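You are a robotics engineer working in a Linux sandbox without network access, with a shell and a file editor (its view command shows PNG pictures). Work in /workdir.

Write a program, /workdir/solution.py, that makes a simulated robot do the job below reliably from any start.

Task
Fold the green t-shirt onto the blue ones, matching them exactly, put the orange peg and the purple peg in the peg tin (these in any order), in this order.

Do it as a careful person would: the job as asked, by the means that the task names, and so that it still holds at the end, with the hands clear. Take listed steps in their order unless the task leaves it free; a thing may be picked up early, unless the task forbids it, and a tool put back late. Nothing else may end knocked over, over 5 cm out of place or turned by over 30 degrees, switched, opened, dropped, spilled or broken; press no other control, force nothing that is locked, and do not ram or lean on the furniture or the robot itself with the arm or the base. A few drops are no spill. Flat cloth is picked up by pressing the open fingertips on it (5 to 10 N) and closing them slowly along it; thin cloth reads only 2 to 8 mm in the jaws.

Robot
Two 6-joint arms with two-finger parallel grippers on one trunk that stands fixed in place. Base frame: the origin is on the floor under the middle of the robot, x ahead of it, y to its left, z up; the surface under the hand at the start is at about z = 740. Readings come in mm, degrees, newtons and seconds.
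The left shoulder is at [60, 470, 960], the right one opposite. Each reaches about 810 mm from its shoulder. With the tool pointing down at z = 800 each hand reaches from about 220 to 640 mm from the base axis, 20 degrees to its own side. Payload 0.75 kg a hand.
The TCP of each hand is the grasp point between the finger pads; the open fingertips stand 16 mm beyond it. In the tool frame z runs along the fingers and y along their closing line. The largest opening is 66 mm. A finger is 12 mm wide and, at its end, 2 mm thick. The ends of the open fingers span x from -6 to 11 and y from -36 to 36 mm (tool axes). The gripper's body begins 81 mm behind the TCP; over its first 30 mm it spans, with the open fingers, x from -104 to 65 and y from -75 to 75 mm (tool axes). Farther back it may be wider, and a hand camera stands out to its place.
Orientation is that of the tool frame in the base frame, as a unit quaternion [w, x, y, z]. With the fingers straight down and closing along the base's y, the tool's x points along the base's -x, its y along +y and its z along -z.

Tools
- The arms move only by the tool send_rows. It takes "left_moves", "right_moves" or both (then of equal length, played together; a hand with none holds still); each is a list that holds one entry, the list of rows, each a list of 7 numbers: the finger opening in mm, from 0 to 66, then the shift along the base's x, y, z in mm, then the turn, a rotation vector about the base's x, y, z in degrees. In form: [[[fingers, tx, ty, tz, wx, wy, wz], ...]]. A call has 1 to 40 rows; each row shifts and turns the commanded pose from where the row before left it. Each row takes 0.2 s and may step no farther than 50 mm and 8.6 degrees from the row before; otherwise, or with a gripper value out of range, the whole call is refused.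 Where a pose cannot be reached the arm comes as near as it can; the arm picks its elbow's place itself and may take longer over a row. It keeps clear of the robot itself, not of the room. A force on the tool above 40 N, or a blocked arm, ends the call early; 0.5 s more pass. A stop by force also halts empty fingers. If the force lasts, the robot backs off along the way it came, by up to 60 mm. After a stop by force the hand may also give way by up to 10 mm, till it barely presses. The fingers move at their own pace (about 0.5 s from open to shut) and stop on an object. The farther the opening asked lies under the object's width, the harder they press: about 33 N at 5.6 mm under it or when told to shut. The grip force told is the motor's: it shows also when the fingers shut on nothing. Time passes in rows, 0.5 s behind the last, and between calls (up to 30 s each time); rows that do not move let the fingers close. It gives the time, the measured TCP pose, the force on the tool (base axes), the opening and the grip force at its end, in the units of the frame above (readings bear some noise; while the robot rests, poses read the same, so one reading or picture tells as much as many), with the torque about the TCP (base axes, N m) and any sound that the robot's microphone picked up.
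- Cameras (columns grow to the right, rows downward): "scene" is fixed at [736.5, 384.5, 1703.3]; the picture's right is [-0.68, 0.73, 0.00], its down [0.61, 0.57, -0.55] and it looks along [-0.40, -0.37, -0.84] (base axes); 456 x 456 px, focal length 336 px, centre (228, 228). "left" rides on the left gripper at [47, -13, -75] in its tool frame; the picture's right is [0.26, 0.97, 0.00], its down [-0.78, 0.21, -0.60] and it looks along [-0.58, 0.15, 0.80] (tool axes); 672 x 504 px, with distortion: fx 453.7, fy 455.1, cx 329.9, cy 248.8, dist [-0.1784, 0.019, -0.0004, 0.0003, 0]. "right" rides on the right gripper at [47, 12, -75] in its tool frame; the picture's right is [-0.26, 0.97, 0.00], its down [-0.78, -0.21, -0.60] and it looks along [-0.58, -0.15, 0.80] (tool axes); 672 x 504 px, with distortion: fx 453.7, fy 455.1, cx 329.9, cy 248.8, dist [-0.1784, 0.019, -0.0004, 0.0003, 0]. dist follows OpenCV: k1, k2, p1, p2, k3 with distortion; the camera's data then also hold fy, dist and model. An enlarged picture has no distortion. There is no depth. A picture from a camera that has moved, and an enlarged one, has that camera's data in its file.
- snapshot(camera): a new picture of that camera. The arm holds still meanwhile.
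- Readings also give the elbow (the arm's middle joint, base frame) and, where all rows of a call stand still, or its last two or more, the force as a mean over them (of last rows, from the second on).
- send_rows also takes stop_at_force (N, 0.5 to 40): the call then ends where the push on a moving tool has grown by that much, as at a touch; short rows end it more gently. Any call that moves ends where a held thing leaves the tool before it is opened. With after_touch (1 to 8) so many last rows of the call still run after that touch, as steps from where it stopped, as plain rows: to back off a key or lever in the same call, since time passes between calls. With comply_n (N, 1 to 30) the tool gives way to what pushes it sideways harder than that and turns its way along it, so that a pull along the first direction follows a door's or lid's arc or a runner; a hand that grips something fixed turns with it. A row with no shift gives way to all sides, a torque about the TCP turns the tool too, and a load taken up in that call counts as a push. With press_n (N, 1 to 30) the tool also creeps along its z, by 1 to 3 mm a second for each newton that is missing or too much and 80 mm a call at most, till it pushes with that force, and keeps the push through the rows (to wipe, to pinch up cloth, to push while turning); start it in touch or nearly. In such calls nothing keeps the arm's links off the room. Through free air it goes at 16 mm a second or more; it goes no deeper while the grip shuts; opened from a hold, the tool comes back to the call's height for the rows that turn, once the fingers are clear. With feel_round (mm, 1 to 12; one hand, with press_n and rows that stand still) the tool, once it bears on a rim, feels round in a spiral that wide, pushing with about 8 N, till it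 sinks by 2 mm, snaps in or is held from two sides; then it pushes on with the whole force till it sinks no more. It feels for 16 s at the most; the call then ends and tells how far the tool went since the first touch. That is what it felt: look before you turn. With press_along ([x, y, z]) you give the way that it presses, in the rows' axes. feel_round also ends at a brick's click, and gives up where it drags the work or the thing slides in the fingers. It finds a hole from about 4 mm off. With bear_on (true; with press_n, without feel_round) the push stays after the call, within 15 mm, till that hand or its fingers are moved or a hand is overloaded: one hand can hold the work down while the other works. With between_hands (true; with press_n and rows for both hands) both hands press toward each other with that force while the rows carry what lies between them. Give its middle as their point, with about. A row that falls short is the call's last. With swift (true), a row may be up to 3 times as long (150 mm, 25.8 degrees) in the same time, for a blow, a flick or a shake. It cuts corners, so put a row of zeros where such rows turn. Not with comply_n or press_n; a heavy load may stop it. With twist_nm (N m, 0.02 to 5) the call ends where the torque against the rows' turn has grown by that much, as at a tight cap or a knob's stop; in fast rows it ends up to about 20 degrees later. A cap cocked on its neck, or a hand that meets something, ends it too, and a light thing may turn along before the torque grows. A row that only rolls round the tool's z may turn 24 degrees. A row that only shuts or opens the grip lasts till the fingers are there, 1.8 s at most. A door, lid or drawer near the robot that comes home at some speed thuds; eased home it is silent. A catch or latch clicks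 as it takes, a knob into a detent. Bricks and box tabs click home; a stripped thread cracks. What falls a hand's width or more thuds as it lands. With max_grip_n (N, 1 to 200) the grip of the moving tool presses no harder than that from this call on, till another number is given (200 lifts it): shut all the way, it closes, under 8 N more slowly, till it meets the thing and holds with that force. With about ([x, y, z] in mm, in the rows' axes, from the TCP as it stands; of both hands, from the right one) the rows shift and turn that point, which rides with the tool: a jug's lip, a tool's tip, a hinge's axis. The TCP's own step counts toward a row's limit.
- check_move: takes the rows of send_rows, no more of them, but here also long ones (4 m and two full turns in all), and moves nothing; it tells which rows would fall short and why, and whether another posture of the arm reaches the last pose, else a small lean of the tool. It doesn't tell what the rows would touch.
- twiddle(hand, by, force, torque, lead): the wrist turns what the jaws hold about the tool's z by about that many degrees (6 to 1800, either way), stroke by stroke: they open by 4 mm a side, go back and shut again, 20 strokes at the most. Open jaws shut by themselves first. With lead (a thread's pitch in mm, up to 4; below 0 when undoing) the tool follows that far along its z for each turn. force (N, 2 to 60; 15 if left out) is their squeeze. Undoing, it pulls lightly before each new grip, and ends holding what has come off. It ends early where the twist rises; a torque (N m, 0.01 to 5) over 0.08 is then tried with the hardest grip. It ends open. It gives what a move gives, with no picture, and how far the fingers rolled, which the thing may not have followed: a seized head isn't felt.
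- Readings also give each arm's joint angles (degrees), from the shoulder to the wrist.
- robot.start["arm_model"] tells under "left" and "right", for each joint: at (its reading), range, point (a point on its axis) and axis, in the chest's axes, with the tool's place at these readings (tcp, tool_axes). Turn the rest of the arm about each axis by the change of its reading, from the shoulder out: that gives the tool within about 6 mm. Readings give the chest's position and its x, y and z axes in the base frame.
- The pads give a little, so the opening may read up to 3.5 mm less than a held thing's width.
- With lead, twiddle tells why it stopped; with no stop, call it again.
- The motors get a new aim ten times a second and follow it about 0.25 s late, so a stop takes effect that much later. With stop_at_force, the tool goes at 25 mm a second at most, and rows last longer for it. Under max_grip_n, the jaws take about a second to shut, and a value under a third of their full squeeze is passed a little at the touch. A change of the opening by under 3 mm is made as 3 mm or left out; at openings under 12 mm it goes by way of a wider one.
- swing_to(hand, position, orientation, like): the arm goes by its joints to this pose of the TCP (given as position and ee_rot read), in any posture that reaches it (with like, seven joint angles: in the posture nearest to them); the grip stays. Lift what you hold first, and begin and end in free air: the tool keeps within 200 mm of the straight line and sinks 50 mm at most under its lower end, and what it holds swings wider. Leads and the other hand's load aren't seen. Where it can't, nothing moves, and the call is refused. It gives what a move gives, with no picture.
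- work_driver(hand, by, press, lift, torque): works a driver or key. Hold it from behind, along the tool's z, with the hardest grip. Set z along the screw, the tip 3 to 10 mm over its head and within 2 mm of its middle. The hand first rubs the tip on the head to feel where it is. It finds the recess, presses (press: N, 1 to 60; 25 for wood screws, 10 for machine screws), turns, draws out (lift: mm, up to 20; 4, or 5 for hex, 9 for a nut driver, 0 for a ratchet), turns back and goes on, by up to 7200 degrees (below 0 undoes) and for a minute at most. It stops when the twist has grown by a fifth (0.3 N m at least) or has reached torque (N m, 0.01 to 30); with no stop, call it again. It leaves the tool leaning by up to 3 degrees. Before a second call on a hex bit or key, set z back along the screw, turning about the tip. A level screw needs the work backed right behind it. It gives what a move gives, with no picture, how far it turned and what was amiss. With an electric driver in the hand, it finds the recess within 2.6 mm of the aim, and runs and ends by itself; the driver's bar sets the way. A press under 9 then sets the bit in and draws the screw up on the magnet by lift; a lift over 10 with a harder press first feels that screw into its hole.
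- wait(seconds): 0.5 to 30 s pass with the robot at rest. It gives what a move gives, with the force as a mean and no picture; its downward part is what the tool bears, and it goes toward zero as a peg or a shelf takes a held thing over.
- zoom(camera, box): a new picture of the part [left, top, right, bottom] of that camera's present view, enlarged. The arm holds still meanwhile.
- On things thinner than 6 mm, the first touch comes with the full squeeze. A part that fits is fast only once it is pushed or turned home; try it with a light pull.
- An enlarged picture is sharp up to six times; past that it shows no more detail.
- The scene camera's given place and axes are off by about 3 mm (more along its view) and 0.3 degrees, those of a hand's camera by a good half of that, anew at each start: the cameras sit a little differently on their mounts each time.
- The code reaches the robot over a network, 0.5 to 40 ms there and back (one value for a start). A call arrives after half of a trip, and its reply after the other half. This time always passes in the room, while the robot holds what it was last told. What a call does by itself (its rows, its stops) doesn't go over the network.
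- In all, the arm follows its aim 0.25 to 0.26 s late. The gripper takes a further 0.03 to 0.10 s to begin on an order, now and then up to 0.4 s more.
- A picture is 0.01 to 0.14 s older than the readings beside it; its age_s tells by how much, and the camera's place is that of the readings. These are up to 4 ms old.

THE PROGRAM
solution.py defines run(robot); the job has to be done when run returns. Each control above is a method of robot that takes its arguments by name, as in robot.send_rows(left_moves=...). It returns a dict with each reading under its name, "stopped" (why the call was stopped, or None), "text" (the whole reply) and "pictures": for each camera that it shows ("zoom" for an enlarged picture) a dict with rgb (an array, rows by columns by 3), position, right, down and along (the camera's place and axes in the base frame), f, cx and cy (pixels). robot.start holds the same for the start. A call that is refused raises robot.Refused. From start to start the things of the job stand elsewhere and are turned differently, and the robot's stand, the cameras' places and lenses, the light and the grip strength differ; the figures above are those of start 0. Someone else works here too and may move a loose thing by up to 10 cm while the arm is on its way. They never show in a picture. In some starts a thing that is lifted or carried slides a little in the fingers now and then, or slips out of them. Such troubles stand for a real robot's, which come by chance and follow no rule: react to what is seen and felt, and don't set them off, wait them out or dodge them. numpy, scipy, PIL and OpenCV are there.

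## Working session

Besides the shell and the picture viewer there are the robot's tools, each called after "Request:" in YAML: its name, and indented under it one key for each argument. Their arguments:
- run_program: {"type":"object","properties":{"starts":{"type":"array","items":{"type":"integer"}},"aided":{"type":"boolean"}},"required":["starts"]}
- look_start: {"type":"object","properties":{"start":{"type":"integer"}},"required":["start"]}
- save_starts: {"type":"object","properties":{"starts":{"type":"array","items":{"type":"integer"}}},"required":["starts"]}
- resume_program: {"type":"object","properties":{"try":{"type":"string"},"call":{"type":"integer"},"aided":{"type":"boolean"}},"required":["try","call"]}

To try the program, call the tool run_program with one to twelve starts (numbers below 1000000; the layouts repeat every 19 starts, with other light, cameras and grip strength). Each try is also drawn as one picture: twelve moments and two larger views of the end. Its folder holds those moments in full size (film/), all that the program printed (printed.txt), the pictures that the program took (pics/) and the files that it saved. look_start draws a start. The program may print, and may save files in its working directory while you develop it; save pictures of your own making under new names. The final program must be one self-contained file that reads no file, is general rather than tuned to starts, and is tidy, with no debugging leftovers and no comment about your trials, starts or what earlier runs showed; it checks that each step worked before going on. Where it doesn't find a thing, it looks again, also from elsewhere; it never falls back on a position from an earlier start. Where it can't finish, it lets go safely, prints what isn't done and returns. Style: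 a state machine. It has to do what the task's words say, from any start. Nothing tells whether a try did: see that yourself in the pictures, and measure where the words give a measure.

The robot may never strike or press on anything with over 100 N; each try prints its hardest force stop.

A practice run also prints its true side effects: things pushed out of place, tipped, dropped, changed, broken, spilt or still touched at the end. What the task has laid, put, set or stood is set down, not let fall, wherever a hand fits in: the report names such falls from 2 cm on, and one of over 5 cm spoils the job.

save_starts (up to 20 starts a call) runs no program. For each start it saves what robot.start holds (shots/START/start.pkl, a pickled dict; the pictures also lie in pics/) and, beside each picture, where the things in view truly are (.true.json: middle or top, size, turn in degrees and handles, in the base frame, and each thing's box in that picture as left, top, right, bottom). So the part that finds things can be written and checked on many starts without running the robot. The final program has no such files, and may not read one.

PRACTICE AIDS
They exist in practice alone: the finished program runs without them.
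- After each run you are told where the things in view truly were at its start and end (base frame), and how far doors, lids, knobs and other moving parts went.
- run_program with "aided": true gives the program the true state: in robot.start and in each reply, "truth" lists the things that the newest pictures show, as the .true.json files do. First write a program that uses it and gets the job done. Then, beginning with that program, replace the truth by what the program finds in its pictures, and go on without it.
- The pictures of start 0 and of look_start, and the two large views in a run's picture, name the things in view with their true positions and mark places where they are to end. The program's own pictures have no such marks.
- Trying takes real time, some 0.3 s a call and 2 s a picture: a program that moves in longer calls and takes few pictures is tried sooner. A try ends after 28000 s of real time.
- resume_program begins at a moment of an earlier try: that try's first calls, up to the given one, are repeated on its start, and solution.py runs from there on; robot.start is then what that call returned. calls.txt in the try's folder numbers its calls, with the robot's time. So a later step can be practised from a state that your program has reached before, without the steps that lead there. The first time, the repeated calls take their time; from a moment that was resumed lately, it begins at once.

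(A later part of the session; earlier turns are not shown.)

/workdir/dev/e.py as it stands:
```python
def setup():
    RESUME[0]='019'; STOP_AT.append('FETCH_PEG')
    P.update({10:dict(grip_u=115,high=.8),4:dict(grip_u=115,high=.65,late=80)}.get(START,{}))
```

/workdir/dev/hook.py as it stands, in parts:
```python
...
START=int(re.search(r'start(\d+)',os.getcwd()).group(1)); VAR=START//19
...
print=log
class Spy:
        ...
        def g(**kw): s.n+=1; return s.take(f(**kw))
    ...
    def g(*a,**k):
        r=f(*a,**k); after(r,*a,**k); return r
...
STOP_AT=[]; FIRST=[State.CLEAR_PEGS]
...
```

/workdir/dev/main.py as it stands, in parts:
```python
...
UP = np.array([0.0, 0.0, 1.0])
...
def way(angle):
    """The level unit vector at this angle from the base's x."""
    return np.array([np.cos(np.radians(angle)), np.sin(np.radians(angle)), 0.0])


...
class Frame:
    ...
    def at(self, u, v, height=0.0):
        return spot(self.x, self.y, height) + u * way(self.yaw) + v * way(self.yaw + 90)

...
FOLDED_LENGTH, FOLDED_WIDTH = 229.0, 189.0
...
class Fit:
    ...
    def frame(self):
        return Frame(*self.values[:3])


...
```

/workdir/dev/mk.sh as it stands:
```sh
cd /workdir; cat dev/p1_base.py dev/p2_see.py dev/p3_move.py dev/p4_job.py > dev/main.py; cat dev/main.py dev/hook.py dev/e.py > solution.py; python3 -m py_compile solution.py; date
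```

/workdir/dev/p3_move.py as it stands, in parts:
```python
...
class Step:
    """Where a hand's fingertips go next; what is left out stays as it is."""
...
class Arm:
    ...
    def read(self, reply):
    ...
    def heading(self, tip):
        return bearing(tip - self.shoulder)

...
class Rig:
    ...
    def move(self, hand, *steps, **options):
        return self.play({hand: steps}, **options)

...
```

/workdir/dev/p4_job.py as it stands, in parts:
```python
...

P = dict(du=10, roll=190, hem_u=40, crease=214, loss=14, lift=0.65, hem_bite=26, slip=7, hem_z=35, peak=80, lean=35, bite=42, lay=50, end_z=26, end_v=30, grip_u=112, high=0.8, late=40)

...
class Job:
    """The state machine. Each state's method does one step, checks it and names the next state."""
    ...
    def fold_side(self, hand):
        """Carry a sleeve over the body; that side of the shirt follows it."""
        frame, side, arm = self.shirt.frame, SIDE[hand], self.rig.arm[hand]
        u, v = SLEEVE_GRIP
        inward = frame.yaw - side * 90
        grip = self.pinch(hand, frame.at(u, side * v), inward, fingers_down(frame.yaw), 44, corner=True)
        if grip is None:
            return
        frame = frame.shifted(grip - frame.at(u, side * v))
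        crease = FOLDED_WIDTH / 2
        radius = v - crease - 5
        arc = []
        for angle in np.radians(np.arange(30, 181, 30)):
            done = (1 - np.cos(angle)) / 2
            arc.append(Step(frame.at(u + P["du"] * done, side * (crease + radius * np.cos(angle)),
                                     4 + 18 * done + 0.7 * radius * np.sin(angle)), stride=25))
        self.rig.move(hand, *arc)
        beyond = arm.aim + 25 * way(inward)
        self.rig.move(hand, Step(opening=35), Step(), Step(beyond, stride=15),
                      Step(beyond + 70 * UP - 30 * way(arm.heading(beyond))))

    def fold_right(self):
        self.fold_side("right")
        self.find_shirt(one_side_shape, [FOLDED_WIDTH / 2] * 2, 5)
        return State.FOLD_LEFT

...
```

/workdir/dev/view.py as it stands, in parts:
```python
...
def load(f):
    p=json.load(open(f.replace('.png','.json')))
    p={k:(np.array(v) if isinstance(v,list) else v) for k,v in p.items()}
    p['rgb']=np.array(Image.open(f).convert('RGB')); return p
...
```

```bash
cd /workdir && python3 dev/seq.py 019 - 220x8 one_side strip; for s in 13 14 27 5 18; do echo == $s; sed -n '/STATE FOLD_RIGHT/,/STATE FOLD_HEM/p' runs/019_start$s/log.txt | grep -E "SEE|pinch<fold|fold_side<" | grep -v "hover\|touch" | cut -c1-170; grep "SEE open" runs/019_start$s/log.txt | tail -1; done
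```

```text
== 13
 111.1 SEE shift [-9.  1.  0.]
 115.8   pinch<fold_side r tip=[ 535. -230.  741.] e=[7. 1. 3.] Fz=7 w=2.2 press 
 120.0   fold_side<fold_right r tip=[551.  32. 756.] e=[ 1.  1. -6.] Fz=2 w=2.2 
 122.1   fold_side<fold_right r tip=[529.  32. 819.] e=[ -2.  -2. -13.] Fz=-1 w=35.2 
 125.1 SEE one_side (212,15,-3.2) [166. 264. 167.] share 1.00 | true hem [216, -71, 747] [226, 180, 742] neck [645, -8, 742] top 766
 129.8 SEE shift [ 1. -0.  0.]
 134.4   pinch<fold_side l tip=[571. 223. 742.] e=[10. -1.  5.] Fz=8 w=2.2 press 
 138.4   fold_side<fold_left l tip=[558. -41. 759.] e=[ 1. -3. -3.] Fz=3 w=2.2 
 140.6   fold_side<fold_left l tip=[535. -42. 825.] e=[-0. -1. -7.] Fz=-2 w=35.2 
 144.1 SEE strip (215,15,-3.9) [109. 427.  95.] share 0.91 | true hem [219, -62, 747] [246, 113, 747] neck [645, -10, 742] top 772
 105.8 SEE open (212,13,-2.7)  share 0.95 | true hem [215, -153, 742] [223, 180, 742] neck [645, -7, 742] top 748
== 14
  47.2 SEE shift [ -9. -12.   0.]
  51.9   pinch<fold_side r tip=[ 519. -242.  742.] e=[8. 1. 3.] Fz=7 w=2.4 press 
  55.8   fold_side<fold_right r tip=[550.  14. 751.] e=[  1.  -2. -11.] Fz=2 w=2.4 
  58.0   fold_side<fold_right r tip=[531.  17. 817.] e=[ -0.  -2. -15.] Fz=-2 w=35.4 
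  62.9 SEE one_side (213,27,-5.8) [166. 264. 167.] share 1.00 | true hem [207, -64, 747] [230, 186, 742] neck [640, -19, 742] top 764
  66.5 SEE shift [-4. -8.  0.]
  71.2   pinch<fold_side l tip=[576. 210. 741.] e=[ 9. -1.  4.] Fz=7 w=2.2 press 
  75.3   fold_side<fold_left l tip=[553. -53. 755.] e=[ 2. -2. -7.] Fz=3 w=2.0 
  77.5   fold_side<fold_left l tip=[530. -56. 824.] e=[ 2. -3. -8.] Fz=-2 w=35.0 
  80.0 SEE strip (218,25,-6.5) [104. 425. 102.] share 0.91 | true hem [211, -58, 747] [285, 162, 742] neck [643, -32, 742] top 765
  39.6 SEE open (210,30,-6.1)  share 1.00 | true hem [199, -146, 742] [225, 186, 742] neck [638, -22, 742] top 747
== 27
  27.4 SEE shift [-8.  1.  0.]
  32.0   pinch<fold_side r tip=[ 541. -225.  742.] e=[6. 2. 5.] Fz=8 w=3.5 press 
  36.0   fold_side<fold_right r tip=[546.  34. 750.] e=[ -3.   0. -12.] Fz=2 w=3.4 
  38.5   fold_side<fold_right r tip=[523.  41. 821.] e=[ -6.   4. -11.] Fz=-1 w=35.4 
  41.1 SEE one_side (212,0,-1.8) [166. 264. 167.] share 0.98 | true hem [212, -78, 747] [213, 170, 742] neck [640, -7, 742] top 766
  44.2 SEE shift [-11.   4.   0.]
  48.8   pinch<fold_side l tip=[551. 221. 742.] e=[ 7. -1.  5.] Fz=8 w=3.5 press 
  52.8   fold_side<fold_left l tip=[542. -39. 753.] e=[-4.  2. -9.] Fz=2 w=2.2 
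  54.9   fold_side<fold_left l tip=[524. -44. 823.] e=[-1. -1. -9.] Fz=-2 w=35.3 
  57.5 SEE strip (217,1,-2.5) [101. 426.  99.] share 0.97 | true hem [215, -74, 747] [226, 89, 746] neck [645, -13, 742] top 769
  18.5 SEE open (211,5,-1.0)  share 0.97 | true hem [205, -160, 742] [208, 172, 742] neck [638, 2, 742] top 748
== 5
  47.6 SEE shift [-5.  3.  0.]
  52.2   pinch<fold_side r tip=[ 552. -225.  743.] e=[ 8. -2.  5.] Fz=8 w=1.8 press 
  56.2   fold_side<fold_right r tip=[552.  38. 754.] e=[ 3. -2. -8.] Fz=2 w=1.6 
  58.3   fold_side<fold_right r tip=[532.  41. 823.] e=[ 3. -2. -9.] Fz=-2 w=34.5 
  61.2 SEE one_side (212,-7,2.1) [166. 264. 167.] share 1.00 | true hem [226, -95, 747] [213, 159, 742] neck [645, 13, 742] top 767
  66.1 SEE shift [ 3. -3.  0.]
  70.7   pinch<fold_side l tip=[551. 232. 742.] e=[9. 1. 4.] Fz=8 w=2.3 press 
  74.6   fold_side<fold_left l tip=[564. -31. 755.] e=[ 2.  0. -7.] Fz=2 w=2.3 
  77.6   fold_side<fold_left l tip=[540. -34. 827.] e=[-2. -0. -5.] Fz=-3 w=35.4 
  81.2 SEE strip (209,-13,2.9) [ 97. 428.  93.] share 1.00 | true hem [226, -93, 747] [227, 70, 750] neck [644, 7, 742] top 767
  43.9 SEE open (209,-4,1.1)  share 1.00 | true hem [221, -172, 742] [210, 160, 742] neck [644, 5, 742] top 748
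== 18
  68.3 SEE shift [ 1. -2.  0.]
  73.0   pinch<fold_side r tip=[ 555. -230.  741.] e=[9. 2. 4.] Fz=7 w=2.2 press 
  76.9   fold_side<fold_right r tip=[554.  29. 750.] e=[ -2.  -1. -12.] Fz=3 w=2.2 
  79.1   fold_side<fold_right r tip=[535.  34. 817.] e=[ -0.   0. -15.] Fz=-3 w=35.2 
  82.0 SEE one_side (216,-6,0.4) [166. 264. 167.] share 0.98 | true hem [230, -68, 747] [222, 159, 742] neck [654, -5, 742] top 767
  86.1 SEE shift [ 7. -5.  0.]
  90.8   pinch<fold_side l tip=[568. 219. 742.] e=[10.  0.  4.] Fz=7 w=4.4 press 
  94.7   fold_side<fold_left l tip=[571. -43. 753.] e=[ 1.  0. -9.] Fz=4 w=4.4 
  96.9   fold_side<fold_left l tip=[550. -46. 822.] e=[  1.   1. -10.] Fz=-2 w=35.2 
 100.4 SEE strip (219,-6,1.1) [ 85. 430.  89.] share 1.00 | true hem [233, -64, 747] [239, 66, 746] neck [657, 0, 742] top 766
  62.9 SEE open (209,-1,0.0)  share 1.00 | true hem [218, -171, 742] [216, 161, 742] neck [648, -4, 742] top 748
```

View /workdir/pics/v.png

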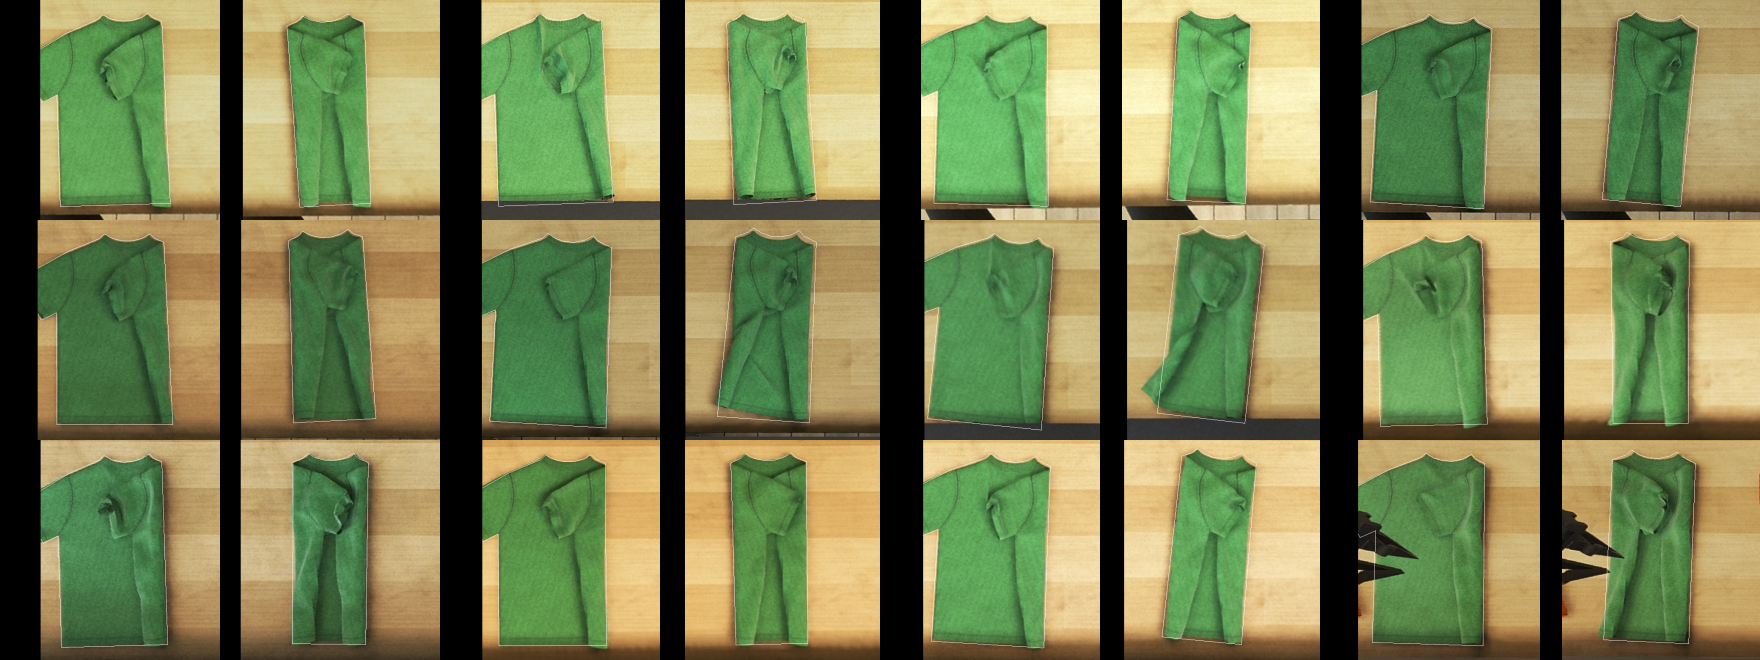

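```bash
cd /workdir && python3 - <<'E'
s=open('dev/p4_job.py').read()
a=s.index("        crease = FOLDED_WIDTH / 2\n"); b=s.index("    def fold_right(")
s=s[:a]+'''        crease = FOLDED_WIDTH / 2
        radius = v - crease - 5
        arc = []
        for angle in np.radians(np.arange(22.5, 181, 22.5)):
            done, rise = (1 - np.cos(angle)) / 2, np.sin(angle)
            late = rise * done * 1.54
            arc.append(Step(frame.at(u + P["du"] * done + P["pull"] * late, side * (crease + radius * np.cos(angle) - P["wide"] * late),
                                     4 + 28 * done + P["arc"] * radius * rise), stride=25))
        self.rig.move(hand, *arc)
        beyond = arm.aim + 25 * way(inward)
        self.rig.move(hand, Step(opening=35), Step(), Step(beyond, stride=15),
                      Step(beyond + 70 * UP - 30 * way(arm.heading(beyond))))

'''+s[b:]
s=s.replace("P = dict(du=10,","P = dict(du=10, arc=0.7, pull=0, wide=0,")
open('dev/p4_job.py','w').write(s)
open('dev/e.py','w').write('''def setup():
    STOP_AT.append('FOLD_HEM')
    V=[dict(),dict(arc=1.0),dict(pull=30),dict(arc=1.0,pull=25),dict(arc=1.0,wide=25),dict(arc=.5,pull=20)]
    L=[14,33,52,71,90,109,1,20,39,58,77,96]
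    P.update(V[L.index(START)%6] if START in L else {})
    Job.room_for=lambda s,p:100
''')
E
sh dev/mk.sh; for k in 14 33 71 90 77; do python3 dev/fake.py $k >/dev/null 2>&1; grep -E "!!|Error|TROUBLE" /tmp/x_start$k/log.txt | head -5| cut -c1-120; done; python3 - <<'E'
import json,glob
for k in range(19):
    f=sorted(glob.glob(f'/workdir/shots/{k}/pics/*scene*.true.json'))[0]
    T={o['name']:o for o in json.load(open(f))['things']}; g=T['green t-shirt']; c=g['own_corners']
    import numpy as np
    print(k,(np.array(c[0])+c[1])[:2]/2,round(np.degrees(np.arctan2(c[0][0]-c[1][0],c[1][1]-c[0][1])),1),[T[n]['centre'][:2] for n in ('orange peg','purple peg','folded blue t-shirt','peg tin') if n in T])
E
```

```text
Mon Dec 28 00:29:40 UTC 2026
  40.6 TROUBLE dev stop
  41.4 TROUBLE dev stop
  41.8 TROUBLE dev stop
  41.8 TROUBLE dev stop
  42.6 TROUBLE dev stop
0 [182.  -20.5] 0.0 [[314.0, 396.0], [386.0, 224.0], [293.0, -439.0], [575.0, -424.0]]
1 [193.  -20.5] 0.0 [[334.0, 308.0], [605.0, 288.0], [305.0, -433.0], [569.0, -369.0]]
2 [182.  -20.5] 0.0 [[287.0, 395.0], [367.0, 300.0], [294.0, -421.0], [592.0, -334.0]]
3 [185.5 -90.5] -1.2 [[329.0, 299.0], [210.0, 186.0], [306.0, -572.0]]
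4 [231.5 -70.5] -0.2 [[350.0, 393.0], [288.0, 246.0], [359.0, -481.0]]
5 [ 181.5 -120.5] -0.2 [[336.0, 382.0], [229.0, 132.0], [297.0, -537.0], [509.0, -520.0]]
6 [ 231.5 -120.5] -0.2 [[288.0, 130.0], [430.0, 161.0], [344.0, -564.0], [663.0, -448.0]]
7 [204.   -5.5] -0.3 [[250.0, 306.0], [396.0, 241.0], [300.0, -382.0]]
8 [182.  -20.5] 0.0 [[311.0, 220.0], [409.0, 325.0], [303.0, -436.0], [560.0, -358.0]]
9 [208.5 -50.5] 1.9 [[298.0, 201.0], [581.0, 346.0], [341.0, -492.0]]
10 [209.  -42.5] -1.7 [[319.0, 309.0], [525.0, 334.0], [345.0, -470.0], [670.0, -386.0]]
11 [232.  -70.5] 0.0 [[402.0, 181.0], [568.0, 286.0], [345.0, -483.0], [607.0, -446.0]]
12 [182.  -20.5] 0.0 [[284.0, 188.0], [538.0, 329.0], [293.0, -387.0], [559.0, -361.0]]
13 [ 253.5 -164. ] -1.2 [[401.0, 99.0], [359.0, 218.0], [358.0, -564.0]]
14 [212.5 -31.5] -6.0 [[288.0, 283.0], [469.0, 214.0], [305.0, -512.0], [522.0, -514.0]]
15 [ 181.5 -120.5] -0.2 [[354.0, 138.0], [423.0, 241.0], [293.0, -513.0], [532.0, -481.0]]
16 [209. -53.] 2.1 [[369.0, 350.0], [504.0, 226.0], [310.0, -426.0], [580.0, -418.0]]
17 [249.  -59.5] -3.1 [[267.0, 279.0], [433.0, 344.0], [341.0, -511.0], [620.0, -440.0]]
18 [181.5 -70.5] -0.2 [[290.0, 143.0], [454.0, 206.0], [283.0, -481.0]]
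```

```bash
cd /workdir; ls dev; wc -l dev/*.py
```

```text
e.py
fake.py
hook.py
kin.py
lay.py
lib.py
lib0.py
main.py
mk.sh
multi.py
off.py
p1_base.py
p2_see.py
p3_move.py
p4_job.py
rs.py
seq.py
show.py
view.py
vv.py
wid.py
     6 dev/e.py
    36 dev/fake.py
    98 dev/hook.py
    25 dev/kin.py
    14 dev/lay.py
   267 dev/lib.py
     8 dev/lib0.py
  1013 dev/main.py
    13 dev/multi.py
    15 dev/off.py
    90 dev/p1_base.py
   255 dev/p2_see.py
   264 dev/p3_move.py
   404 dev/p4_job.py
     7 dev/rs.py
    20 dev/seq.py
     8 dev/show.py
    34 dev/view.py
    11 dev/vv.py
    14 dev/wid.py
  2602 total
```

```bash
cd /workdir; cat dev/p4_job.py
```

```text
# ---------------------------------------------------------------- the job

PEGS = ("orange", "purple")
SHIRT_REGION = (150, 760, -480, 320)
STRIP_REGION = (160, 720, -480, 200)
PILE_REGION = (150, 600, -760, -220)
TIN_REGION = (360, 800, -700, -180)
PEG_REGIONS = ((150, 700, -160, 580), (150, 760, -720, -100))
FOLDING_PLACE = spot(208, -2)    # of the hem's middle: both hands reach every fold from here
RELAY = spot(340, 0)             # both hands reach a peg that lies here
SLEEVE_GRIP = (336.0, 228.0)     # u, v
PEG_CARRY = 38.0

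PILE_HEIGHT = 42.0

P = dict(du=10, arc=0.7, pull=0, wide=0, roll=190, hem_u=40, crease=214, loss=14, lift=0.65, hem_bite=26, slip=7, hem_z=35, peak=80, lean=35, bite=42, lay=50, end_z=26, end_v=30, grip_u=112, high=0.8, late=40)


class State(Enum):
    CLEAR_PEGS = auto()
    CENTRE_SHIRT = auto()
    FOLD_RIGHT = auto()
    FOLD_LEFT = auto()
    FOLD_HEM = auto()
    BRING_ALONGSIDE = auto()
    STACK = auto()
    SQUARE_UP = auto()
    FETCH_PEG = auto()
    STOW_PEG = auto()
    DONE = auto()


class Job:
    """The state machine. Each state's method does one step, checks it and names the next state."""

    MOST_VISITS = 8

    def __init__(self, robot):
        self.rig = Rig(robot)
        self.shirt = None
        self.pile = None
        self.stacked = False
        self.pegs_left = list(PEGS)

    def run(self, state=State.CLEAR_PEGS):
        visits = Counter()
        while state is not State.DONE:
            visits[state] += 1
            if visits[state] > self.MOST_VISITS:
                raise Trouble(f"the step {state.name} does not succeed")
            state = getattr(self, state.name.lower())()

    # ---- finding things

    def views(self, region, height):
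        """Views of a region: from the scene camera, then from a hand that looks down on it."""
        self.rig.park(region)
        yield self.rig.scene_view(region, height)
        x, y = np.mean(region[:2]), np.mean(region[2:])
        hand = "left" if y > 0 else "right"
        quarter = (region[3] - region[2]) / 4
        for across in (0, quarter, -quarter):
            tip = spot(np.clip(x - 110, 310, 450), SIDE[hand] * max(SIDE[hand] * (y + across), 20), 250)
            self.rig.travel(hand, tip, fingers_down(0, 18, 180), opening=66)
            yield self.rig.hand_view(hand, region, height)

    def find(self, name, see, regions, height):
        for region in regions:
            for view in self.views(region, height):
                found = see(view)
                if found is not None:
                    return found
        raise Trouble(f"the {name} is not to be seen")

    def find_shirt(self, shape, sizes=(), height=3):
        self.shirt = self.find("shirt", lambda view: see_shirt(view, shape, sizes),
                               [STRIP_REGION if sizes else SHIRT_REGION], height)

    def find_peg(self, colour):
        return self.find(colour + " peg", lambda view: see_peg(view, colour), PEG_REGIONS, 8)

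    # ---- making room

    def pull_needed(self):
        """The shift that brings the open shirt within reach of both hands, if it isn't."""
        pull = FOLDING_PLACE - self.shirt.frame.at(0, 0)
        pull[1] -= 330 * np.sin(np.radians(self.shirt.frame.yaw))
        return pull if abs(pull[0]) > 13 or abs(pull[1]) > 16 else np.zeros(3)

    def room_for(self, peg):
        """How far a peg lies from where the shirt is pulled and its sleeve taken."""
        pull = self.pull_needed()
        points = peg.to_base([(u, 0) for u in (-44, -22, 0, 22, 44)])
        gaps = [from_polygon(points, self.shirt.outline() + t * pull[:2])[0].min()
                for t in np.linspace(0, 1, 6)]
        finger = self.shirt.frame.at(SLEEVE_GRIP[0], SLEEVE_GRIP[1] + 46) + pull
        return min(*gaps, np.linalg.norm(points - finger[:2], axis=1).min() - 12)

    def clear_pegs(self):
        self.find_shirt(open_shape)
        pegs = {colour: self.find_peg(colour) for colour in PEGS}
        for colour, peg in pegs.items():
            if self.room_for(peg) < 24:
                other = next(p for c, p in pegs.items() if c != colour)
                places = [Frame(x, y, peg.yaw) for x in range(300, 580, 30) for y in range(240, 540, 30)]
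                places = [p for p in places if self.room_for(p) > 60
                          and np.hypot(p.x - other.x, p.y - other.y) > 125]
                place = min(places, key=lambda p: np.hypot(p.x - peg.x, p.y - peg.y))
                if self.pick_peg("left", colour, peg, [self.shirt.outline(), other.to_base(PEG.outline)]):
                    self.set_peg("left", place.at(0, 0))
                return State.CLEAR_PEGS
        return State.CENTRE_SHIRT

    def centre_shirt(self):
        """Slide the shirt by its leading part, under the fingertips of one hand."""
        pull = self.pull_needed()
        if not pull.any():
            return State.FOLD_RIGHT
        start = self.shirt.frame.at(SHIRT_MIDDLE, 0) + 130 * pull / np.linalg.norm(pull)
        hand = "left" if start[1] > -70 else "right"
        arm = self.rig.arm[hand]
        self.rig.travel(hand, start + 45 * UP, fingers_down(arm.heading(start)), opening=50)
        self.touch_down(hand, start)
        self.rig.move(hand, Step(arm.aim + pull * (1 + 6 / np.linalg.norm(pull)), stride=14), press=5)
        self.rig.move(hand, Step(np.r_[arm.tip[:2], TABLE + 60], stride=20))
        return State.CLEAR_PEGS

    # ---- handling cloth

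    def touch_down(self, hand, tip, force=6):
        self.rig.move(hand, Step(tip + 20 * UP, stride=20), Step(tip + 7 * UP, rows=2))
        self.rig.move(hand, Step(rows=5), press=force)

    def hover(self, hand, tip, turn, opening, height):
        """Hold the fingertips a little over tip, and return the view from there."""
        self.rig.travel(hand, tip + 65 * UP, turn, opening)
        self.rig.move(hand, Step(tip + 40 * UP, rows=2), settle=True)
        return self.rig.hand_view(hand, around(tip, 115 if height > 15 else 65), height)

    def pinch(self, hand, grip, inward, turn, opening, thickness=0.0, corner=False):
        """Pin the cloth at grip with one finger and sweep its edge up with the other.

        Returns where the grip was made, or None if the jaws came up empty.
        """
        arm, across = self.rig.arm[hand], turn.apply([0, 1, 0])
        back = across * np.sign(across @ way(inward)) * (-1, -1, 1)
        view = self.hover(hand, grip + back * opening / 2 + thickness / 2 * UP, turn, opening,
                          5 + thickness / 3)
        shift = see_shift(view, shirt_rim(view), self.shirt.outline())
        if shift is not None:
            grip = grip + (shift if corner else shift @ way(inward) * way(inward))
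        self.touch_down(hand, grip + back * opening / 2)
        shut = arm.aim - back * opening / 2 + max(arm.push - 12, 0) * arm.give() * UP
        closed = self.rig.move(hand, Step(shut + back * 6.5, opening=13, rows=3), Step(shut, opening=0),
                               Step(rows=2), press=None if back[2] > 0.25 else 6)
        if closed and self.holds_cloth(hand):
            return grip
        self.rig.move(hand, Step(opening=25), Step(arm.aim + 50 * UP))
        return None

    def holds_cloth(self, hand):
        return self.rig.arm[hand].width > 0.6

    def fold_side(self, hand):
        """Carry a sleeve over the body; that side of the shirt follows it."""
        frame, side, arm = self.shirt.frame, SIDE[hand], self.rig.arm[hand]
        u, v = SLEEVE_GRIP
        inward = frame.yaw - side * 90
        grip = self.pinch(hand, frame.at(u, side * v), inward, fingers_down(frame.yaw), 44, corner=True)
        if grip is None:
            return
        frame = frame.shifted(grip - frame.at(u, side * v))
        crease = FOLDED_WIDTH / 2
        radius = v - crease - 5
        arc = []
        for angle in np.radians(np.arange(22.5, 181, 22.5)):
            done, rise = (1 - np.cos(angle)) / 2, np.sin(angle)
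            late = rise * done * 1.54
            arc.append(Step(frame.at(u + P["du"] * done + P["pull"] * late, side * (crease + radius * np.cos(angle) - P["wide"] * late),
                                     4 + 28 * done + P["arc"] * radius * rise), stride=25))
        self.rig.move(hand, *arc)
        beyond = arm.aim + 25 * way(inward)
        self.rig.move(hand, Step(opening=35), Step(), Step(beyond, stride=15),
                      Step(beyond + 70 * UP - 30 * way(arm.heading(beyond))))

    def fold_right(self):
        self.fold_side("right")
        self.find_shirt(one_side_shape, [FOLDED_WIDTH / 2] * 2, 5)
        return State.FOLD_LEFT

    def fold_left(self):
        self.fold_side("left")
        self.find_shirt(strip_shape, [FOLDED_WIDTH / 2] * 2, 9)
        return State.FOLD_HEM

    def fold_hem(self):
        """Take both edges near the hem and turn that half over like a page, rolling the wrists."""
        shirt, frame = self.shirt, self.shirt.frame
        u = max(P["hem_u"], 240 - frame.x)
        first_pitch = np.clip((270 - frame.x - u) / 2, 0, 15)

        def turn(hand, lean, done):
            pitch = first_pitch - (first_pitch + 12) * done
            return tilt(pitch, frame.yaw + 180) * fingers_down(
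                frame.yaw + SIDE[hand] * (P["roll"] * done - 12), lean, frame.yaw - SIDE[hand] * 90)

        grips = {}
        for hand in ("right", "left"):
            inward = frame.yaw - SIDE[hand] * 90
            edge = frame.at(u, SIDE[hand] * shirt.half_width(u))
            for bite in P["hem_bite"] + np.array([0, 8, 8]):
                grips[hand] = self.pinch(hand, edge + bite * way(inward), inward, turn(hand, 5, 0), bite + 21)
                if grips[hand] is not None:
                    break
            else:
                raise Trouble("the shirt's edge cannot be picked up")
            grips[hand] = grips[hand] - P["slip"] * way(inward)
            self.rig.move(hand, Step(grips[hand] + 16 * UP + 6 * way(frame.yaw), turn(hand, 48, 0), rows=9))
        radius = P["crease"] - u - P["loss"] / 2
        arcs = {hand: [] for hand in grips}
        for angle in range(15, 181, 15):
            done, rise = angle / 180, np.sin(np.radians(angle))
            shift = ((6 * (1 - done) + radius * (1 - np.cos(np.radians(angle)))) * way(frame.yaw)
                     + (16 + (P["hem_z"] - 16) * done + P["lift"] * radius * rise) * UP)
            for hand, grip in grips.items():
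                arcs[hand].append(Step(grip + shift, turn(hand, 48 + (P["peak"] - 48) * rise, done)))
        for name, part in (("rising", slice(0, 5)), ("falling", slice(5, 9)), ("halved", slice(9, 12))):
            self.rig.play({hand: arc[part] for hand, arc in arcs.items()})
            self.note(name)
        out = {hand: way(frame.yaw + SIDE[hand] * 85) for hand in grips}
        self.rig.play({hand: [Step(opening=24), Step(),
                              Step(self.rig.arm[hand].aim + 45 * out[hand] + 18 * UP, stride=15),
                              Step(self.rig.arm[hand].aim + 80 * out[hand] + 90 * UP)] for hand in grips})
        return State.BRING_ALONGSIDE

    def bring_alongside(self):
        """Slide the folded shirt under the fingertips to the pile's side."""
        self.pile = self.pile or self.find("pile", see_pile, [PILE_REGION], 25)
        self.find_shirt(packet_shape, [FOLDED_LENGTH, FOLDED_WIDTH / 2], 18)
        frame, arm = self.shirt.frame, self.rig.arm["right"]
        start = frame.at(0, 0)
        goal = self.pile.at(0, FOLDED_WIDTH + 15)
        goal[0] = max(goal[0], BODY_FRONT + FOLDED_LENGTH / 2 + 12)
        angle = self.pile.yaw - frame.yaw
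        if np.linalg.norm(goal - start) < 22 and abs(angle) < 7:
            return State.STACK
        yaw = arm.heading(start) - angle / 2
        self.rig.travel("right", start + 70 * UP, fingers_down(yaw), opening=66)
        self.touch_down("right", start + 12 * UP, force=8)
        goal = goal + 12 * (goal - start) / np.linalg.norm(goal - start)
        steps, level = [], (arm.aim[2] - TABLE) * UP
        if start[0] > goal[0] + 60:
            steps = [Step(spot(goal[0] + 30, max(start[1] - 80, goal[1])) + level, stride=15)]
        self.rig.move("right", *steps, Step(goal + level, fingers_down(yaw + angle), stride=15), press=8)
        self.rig.move("right", Step(np.r_[arm.tip[:2], TABLE + 80], stride=20))
        return State.BRING_ALONGSIDE

    def stack(self):
        """Take the folded shirt by its far side and turn it over onto the pile like a page."""
        pile, frame, arm, bite = self.pile, self.shirt.frame, self.rig.arm["right"], P["bite"]
        fold, half = self.shirt.shape[0]
        grip = self.pinch("right", frame.at(fold + P["grip_u"], half - bite), frame.yaw - 90,
                          fingers_down(frame.yaw, P["lean"], frame.yaw - 90), 66, thickness=40)
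        if grip is None:
            raise Trouble("missed")
        self.note("grabbed")
        u, v = pile.to_own(grip)
        end_u, end_v = P["grip_u"] - FOLDED_LENGTH / 2, P["end_v"] - half
        radius = 2 * half - bite
        path = []
        for done, rise, lean in ((0.04, 0.4, -35), (0.16, 0.75, -30), (0.32, 0.95, -15), (0.5, 1, 0), (0.66, 0.95, 15), (0.82, 0.72, 32)):
            path.append((u + (end_u - u) * min(done / 0.66, 1), v + (end_v - v) * done,
                         8 + (PILE_HEIGHT + P["end_z"] - 8) * done * (1 - rise) + rise * (P["high"] * radius + P["late"] * (done - 0.5)), lean))
        path += [(end_u, end_v + 18, PILE_HEIGHT + P["end_z"] + 16, P["lay"] - 5),
                 (end_u, end_v, PILE_HEIGHT + P["end_z"], P["lay"])]
        steps = [Step(pile.at(*place), fingers_down(pile.yaw, lean, pile.yaw + 90), stride=16)
                 for *place, lean in path]
        for name, part in (("over", slice(0, 4)), ("leaning", slice(4, 6)), ("laid", slice(6, 8))):
            self.rig.move("right", *steps[part])
            self.note(name)
        back = arm.aim_turn.apply([0, 0, -1])
        self.rig.move("right", Step(opening=24), Step(), Step(arm.aim + 55 * back - 15 * UP, stride=15),
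                      Step(arm.aim + 80 * back + 60 * UP))
        return State.SQUARE_UP

    def note(self, name):
        pass

    def square_up(self):
        region = around(self.pile.at(0, 0), 190)
        see_shirt(self.rig.overhead_view("right", region, 55), packet_shape, [FOLDED_LENGTH, FOLDED_WIDTH / 2])
        self.stacked = True
        return State.FETCH_PEG

    # ---- handling pegs

    def peg_grip(self, hand, peg, obstacles):
        """Where along a peg, and with what turn, the hand takes it with most room."""
        def room(along):
            fingers = peg.to_base([(along, v) for v in (-24, 24)])
            gaps = [from_polygon(fingers, outline)[0].min() for outline in obstacles]
            return min(*gaps, peg.at(along, 0)[0] - BODY_FRONT - 35, 20) - abs(along) / 10

        tip = peg.at(max((0, -10, 10, -20, 20), key=room), 0, 3)
        heading = self.rig.arm[hand].heading(tip)
        yaw = heading + wrap(peg.yaw - heading, 180)
        turns = [fingers_down(yaw, lean, 180) for lean in (0, 8, 16, 24)]
        return tip, next((turn for turn in turns if clears_body(tip, turn)), turns[-1])

    def holds_peg(self, hand):
        return 9 < self.rig.arm[hand].width < 26

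    def pick_peg(self, hand, colour, peg, obstacles=()):
        """Take a peg up off the table. False if it is no longer there or was missed."""
        arm = self.rig.arm[hand]
        for _ in range(4):
            tip, turn = self.peg_grip(hand, peg, obstacles)
            self.rig.travel(hand, tip + 75 * UP, turn, opening=46)
            self.rig.move(hand, Step(tip + 50 * UP, rows=2), settle=True)
            seen = see_peg(self.rig.hand_view(hand, around(tip, 150), 8), colour)
            if seen is None:
                return False
            moved = np.hypot(seen.x - peg.x, seen.y - peg.y) > 20 or abs(wrap(seen.yaw - peg.yaw, 180)) > 15
            peg = seen
            if not moved:
                break
        tip, turn = self.peg_grip(hand, peg, obstacles)
        self.rig.move(hand, Step(tip + 30 * UP, turn, rows=2))
        self.touch_down(hand, tip, force=3)
        tip[2] = arm.tip[2] + 4
        self.rig.move(hand, Step(tip, rows=2), Step(opening=22, rows=2), Step(opening=0), Step())
        if self.holds_peg(hand):
            clear = np.r_[max(tip[0], 270), tip[1:]]
            self.rig.move(hand, Step(tip + 12 * UP, rows=2), Step(clear + 12 * UP, stride=20),
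                          Step(clear + PEG_CARRY * UP, rows=2))
        if self.holds_peg(hand):
            return True
        self.rig.move(hand, Step(opening=46), Step(arm.aim + 70 * UP))
        return False

    def set_peg(self, hand, place):
        """Carry the peg low to a place on the table and set it down there."""
        arm = self.rig.arm[hand]
        self.rig.move(hand, Step(place + PEG_CARRY * UP, stride=30), settle=True)
        if self.holds_peg(hand):
            self.touch_down(hand, place + 5 * UP, force=3)
        self.let_go_of_peg(hand)

    def let_go_of_peg(self, hand):
        arm = self.rig.arm[hand]
        level = np.r_[arm.aim[:2], arm.tip[2]]
        self.rig.move(hand, Step(level), Step(opening=22), Step(level + 25 * UP, rows=2),
                      Step(level + 85 * UP, stride=30))

    def fetch_peg(self):
        """Bring the next peg to where the right hand reaches it."""
        if not self.pegs_left:
            self.rig.park(TIN_REGION)
            return State.DONE
        colour = self.pegs_left[0]
        peg = self.find_peg(colour)
        if np.linalg.norm((peg.at(0, 0) - self.rig.arm["right"].shoulder)[:2]) < 590:
            return State.STOW_PEG
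        if self.pick_peg("left", colour, peg):
            self.set_peg("left", RELAY)
        return State.FETCH_PEG

    def stow_peg(self):
        """Set the next peg down in the tin, lengthwise, each peg on its own side."""
        colour, arm = self.pegs_left[0], self.rig.arm["right"]
        tin = self.find("tin", see_tin, [TIN_REGION], 30)
        if not self.pick_peg("right", colour, self.find_peg(colour)):
            return State.FETCH_PEG
        across = 11 if colour == PEGS[0] else -11
        self.rig.move("right", Step(spot(520, -150, PEG_CARRY), stride=30))
        for _ in range(4):
            heading = arm.heading(tin.at(0, 0))
            yaw = heading + wrap(tin.yaw - heading, 180)
            self.rig.travel("right", tin.at(0, across, 80) - 62 * way(yaw), fingers_down(yaw), height=80)
            seen = see_tin(self.rig.hand_view("right", around(tin.at(0, 0), 170), 45))
            if seen is None:
                tin = self.find("tin", see_tin, [TIN_REGION], 30)
                continue
            seen.yaw = tin.yaw + wrap(seen.yaw - tin.yaw, 180)
            moved = np.hypot(seen.x - tin.x, seen.y - tin.y) > 20 or abs(seen.yaw - tin.yaw) > 12
            tin = seen
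            if not moved:
                break
        yaw += wrap(tin.yaw - yaw, 180)
        self.rig.move("right", Step(tin.at(0, across, 78), fingers_down(yaw), rows=2),
                      Step(tin.at(0, across, 62), rows=2), settle=True)
        self.touch_down("right", tin.at(0, across, 8), force=3)
        self.let_go_of_peg("right")
        self.rig.hand_view("right", around(tin.at(0, 0), 100), 12)
        self.pegs_left.pop(0)
        return State.FETCH_PEG


def run(robot):
    job = Job(robot)
    try:
        job.run()
    except (Trouble, robot.Refused) as trouble:
        print("Not finished:", trouble)
```

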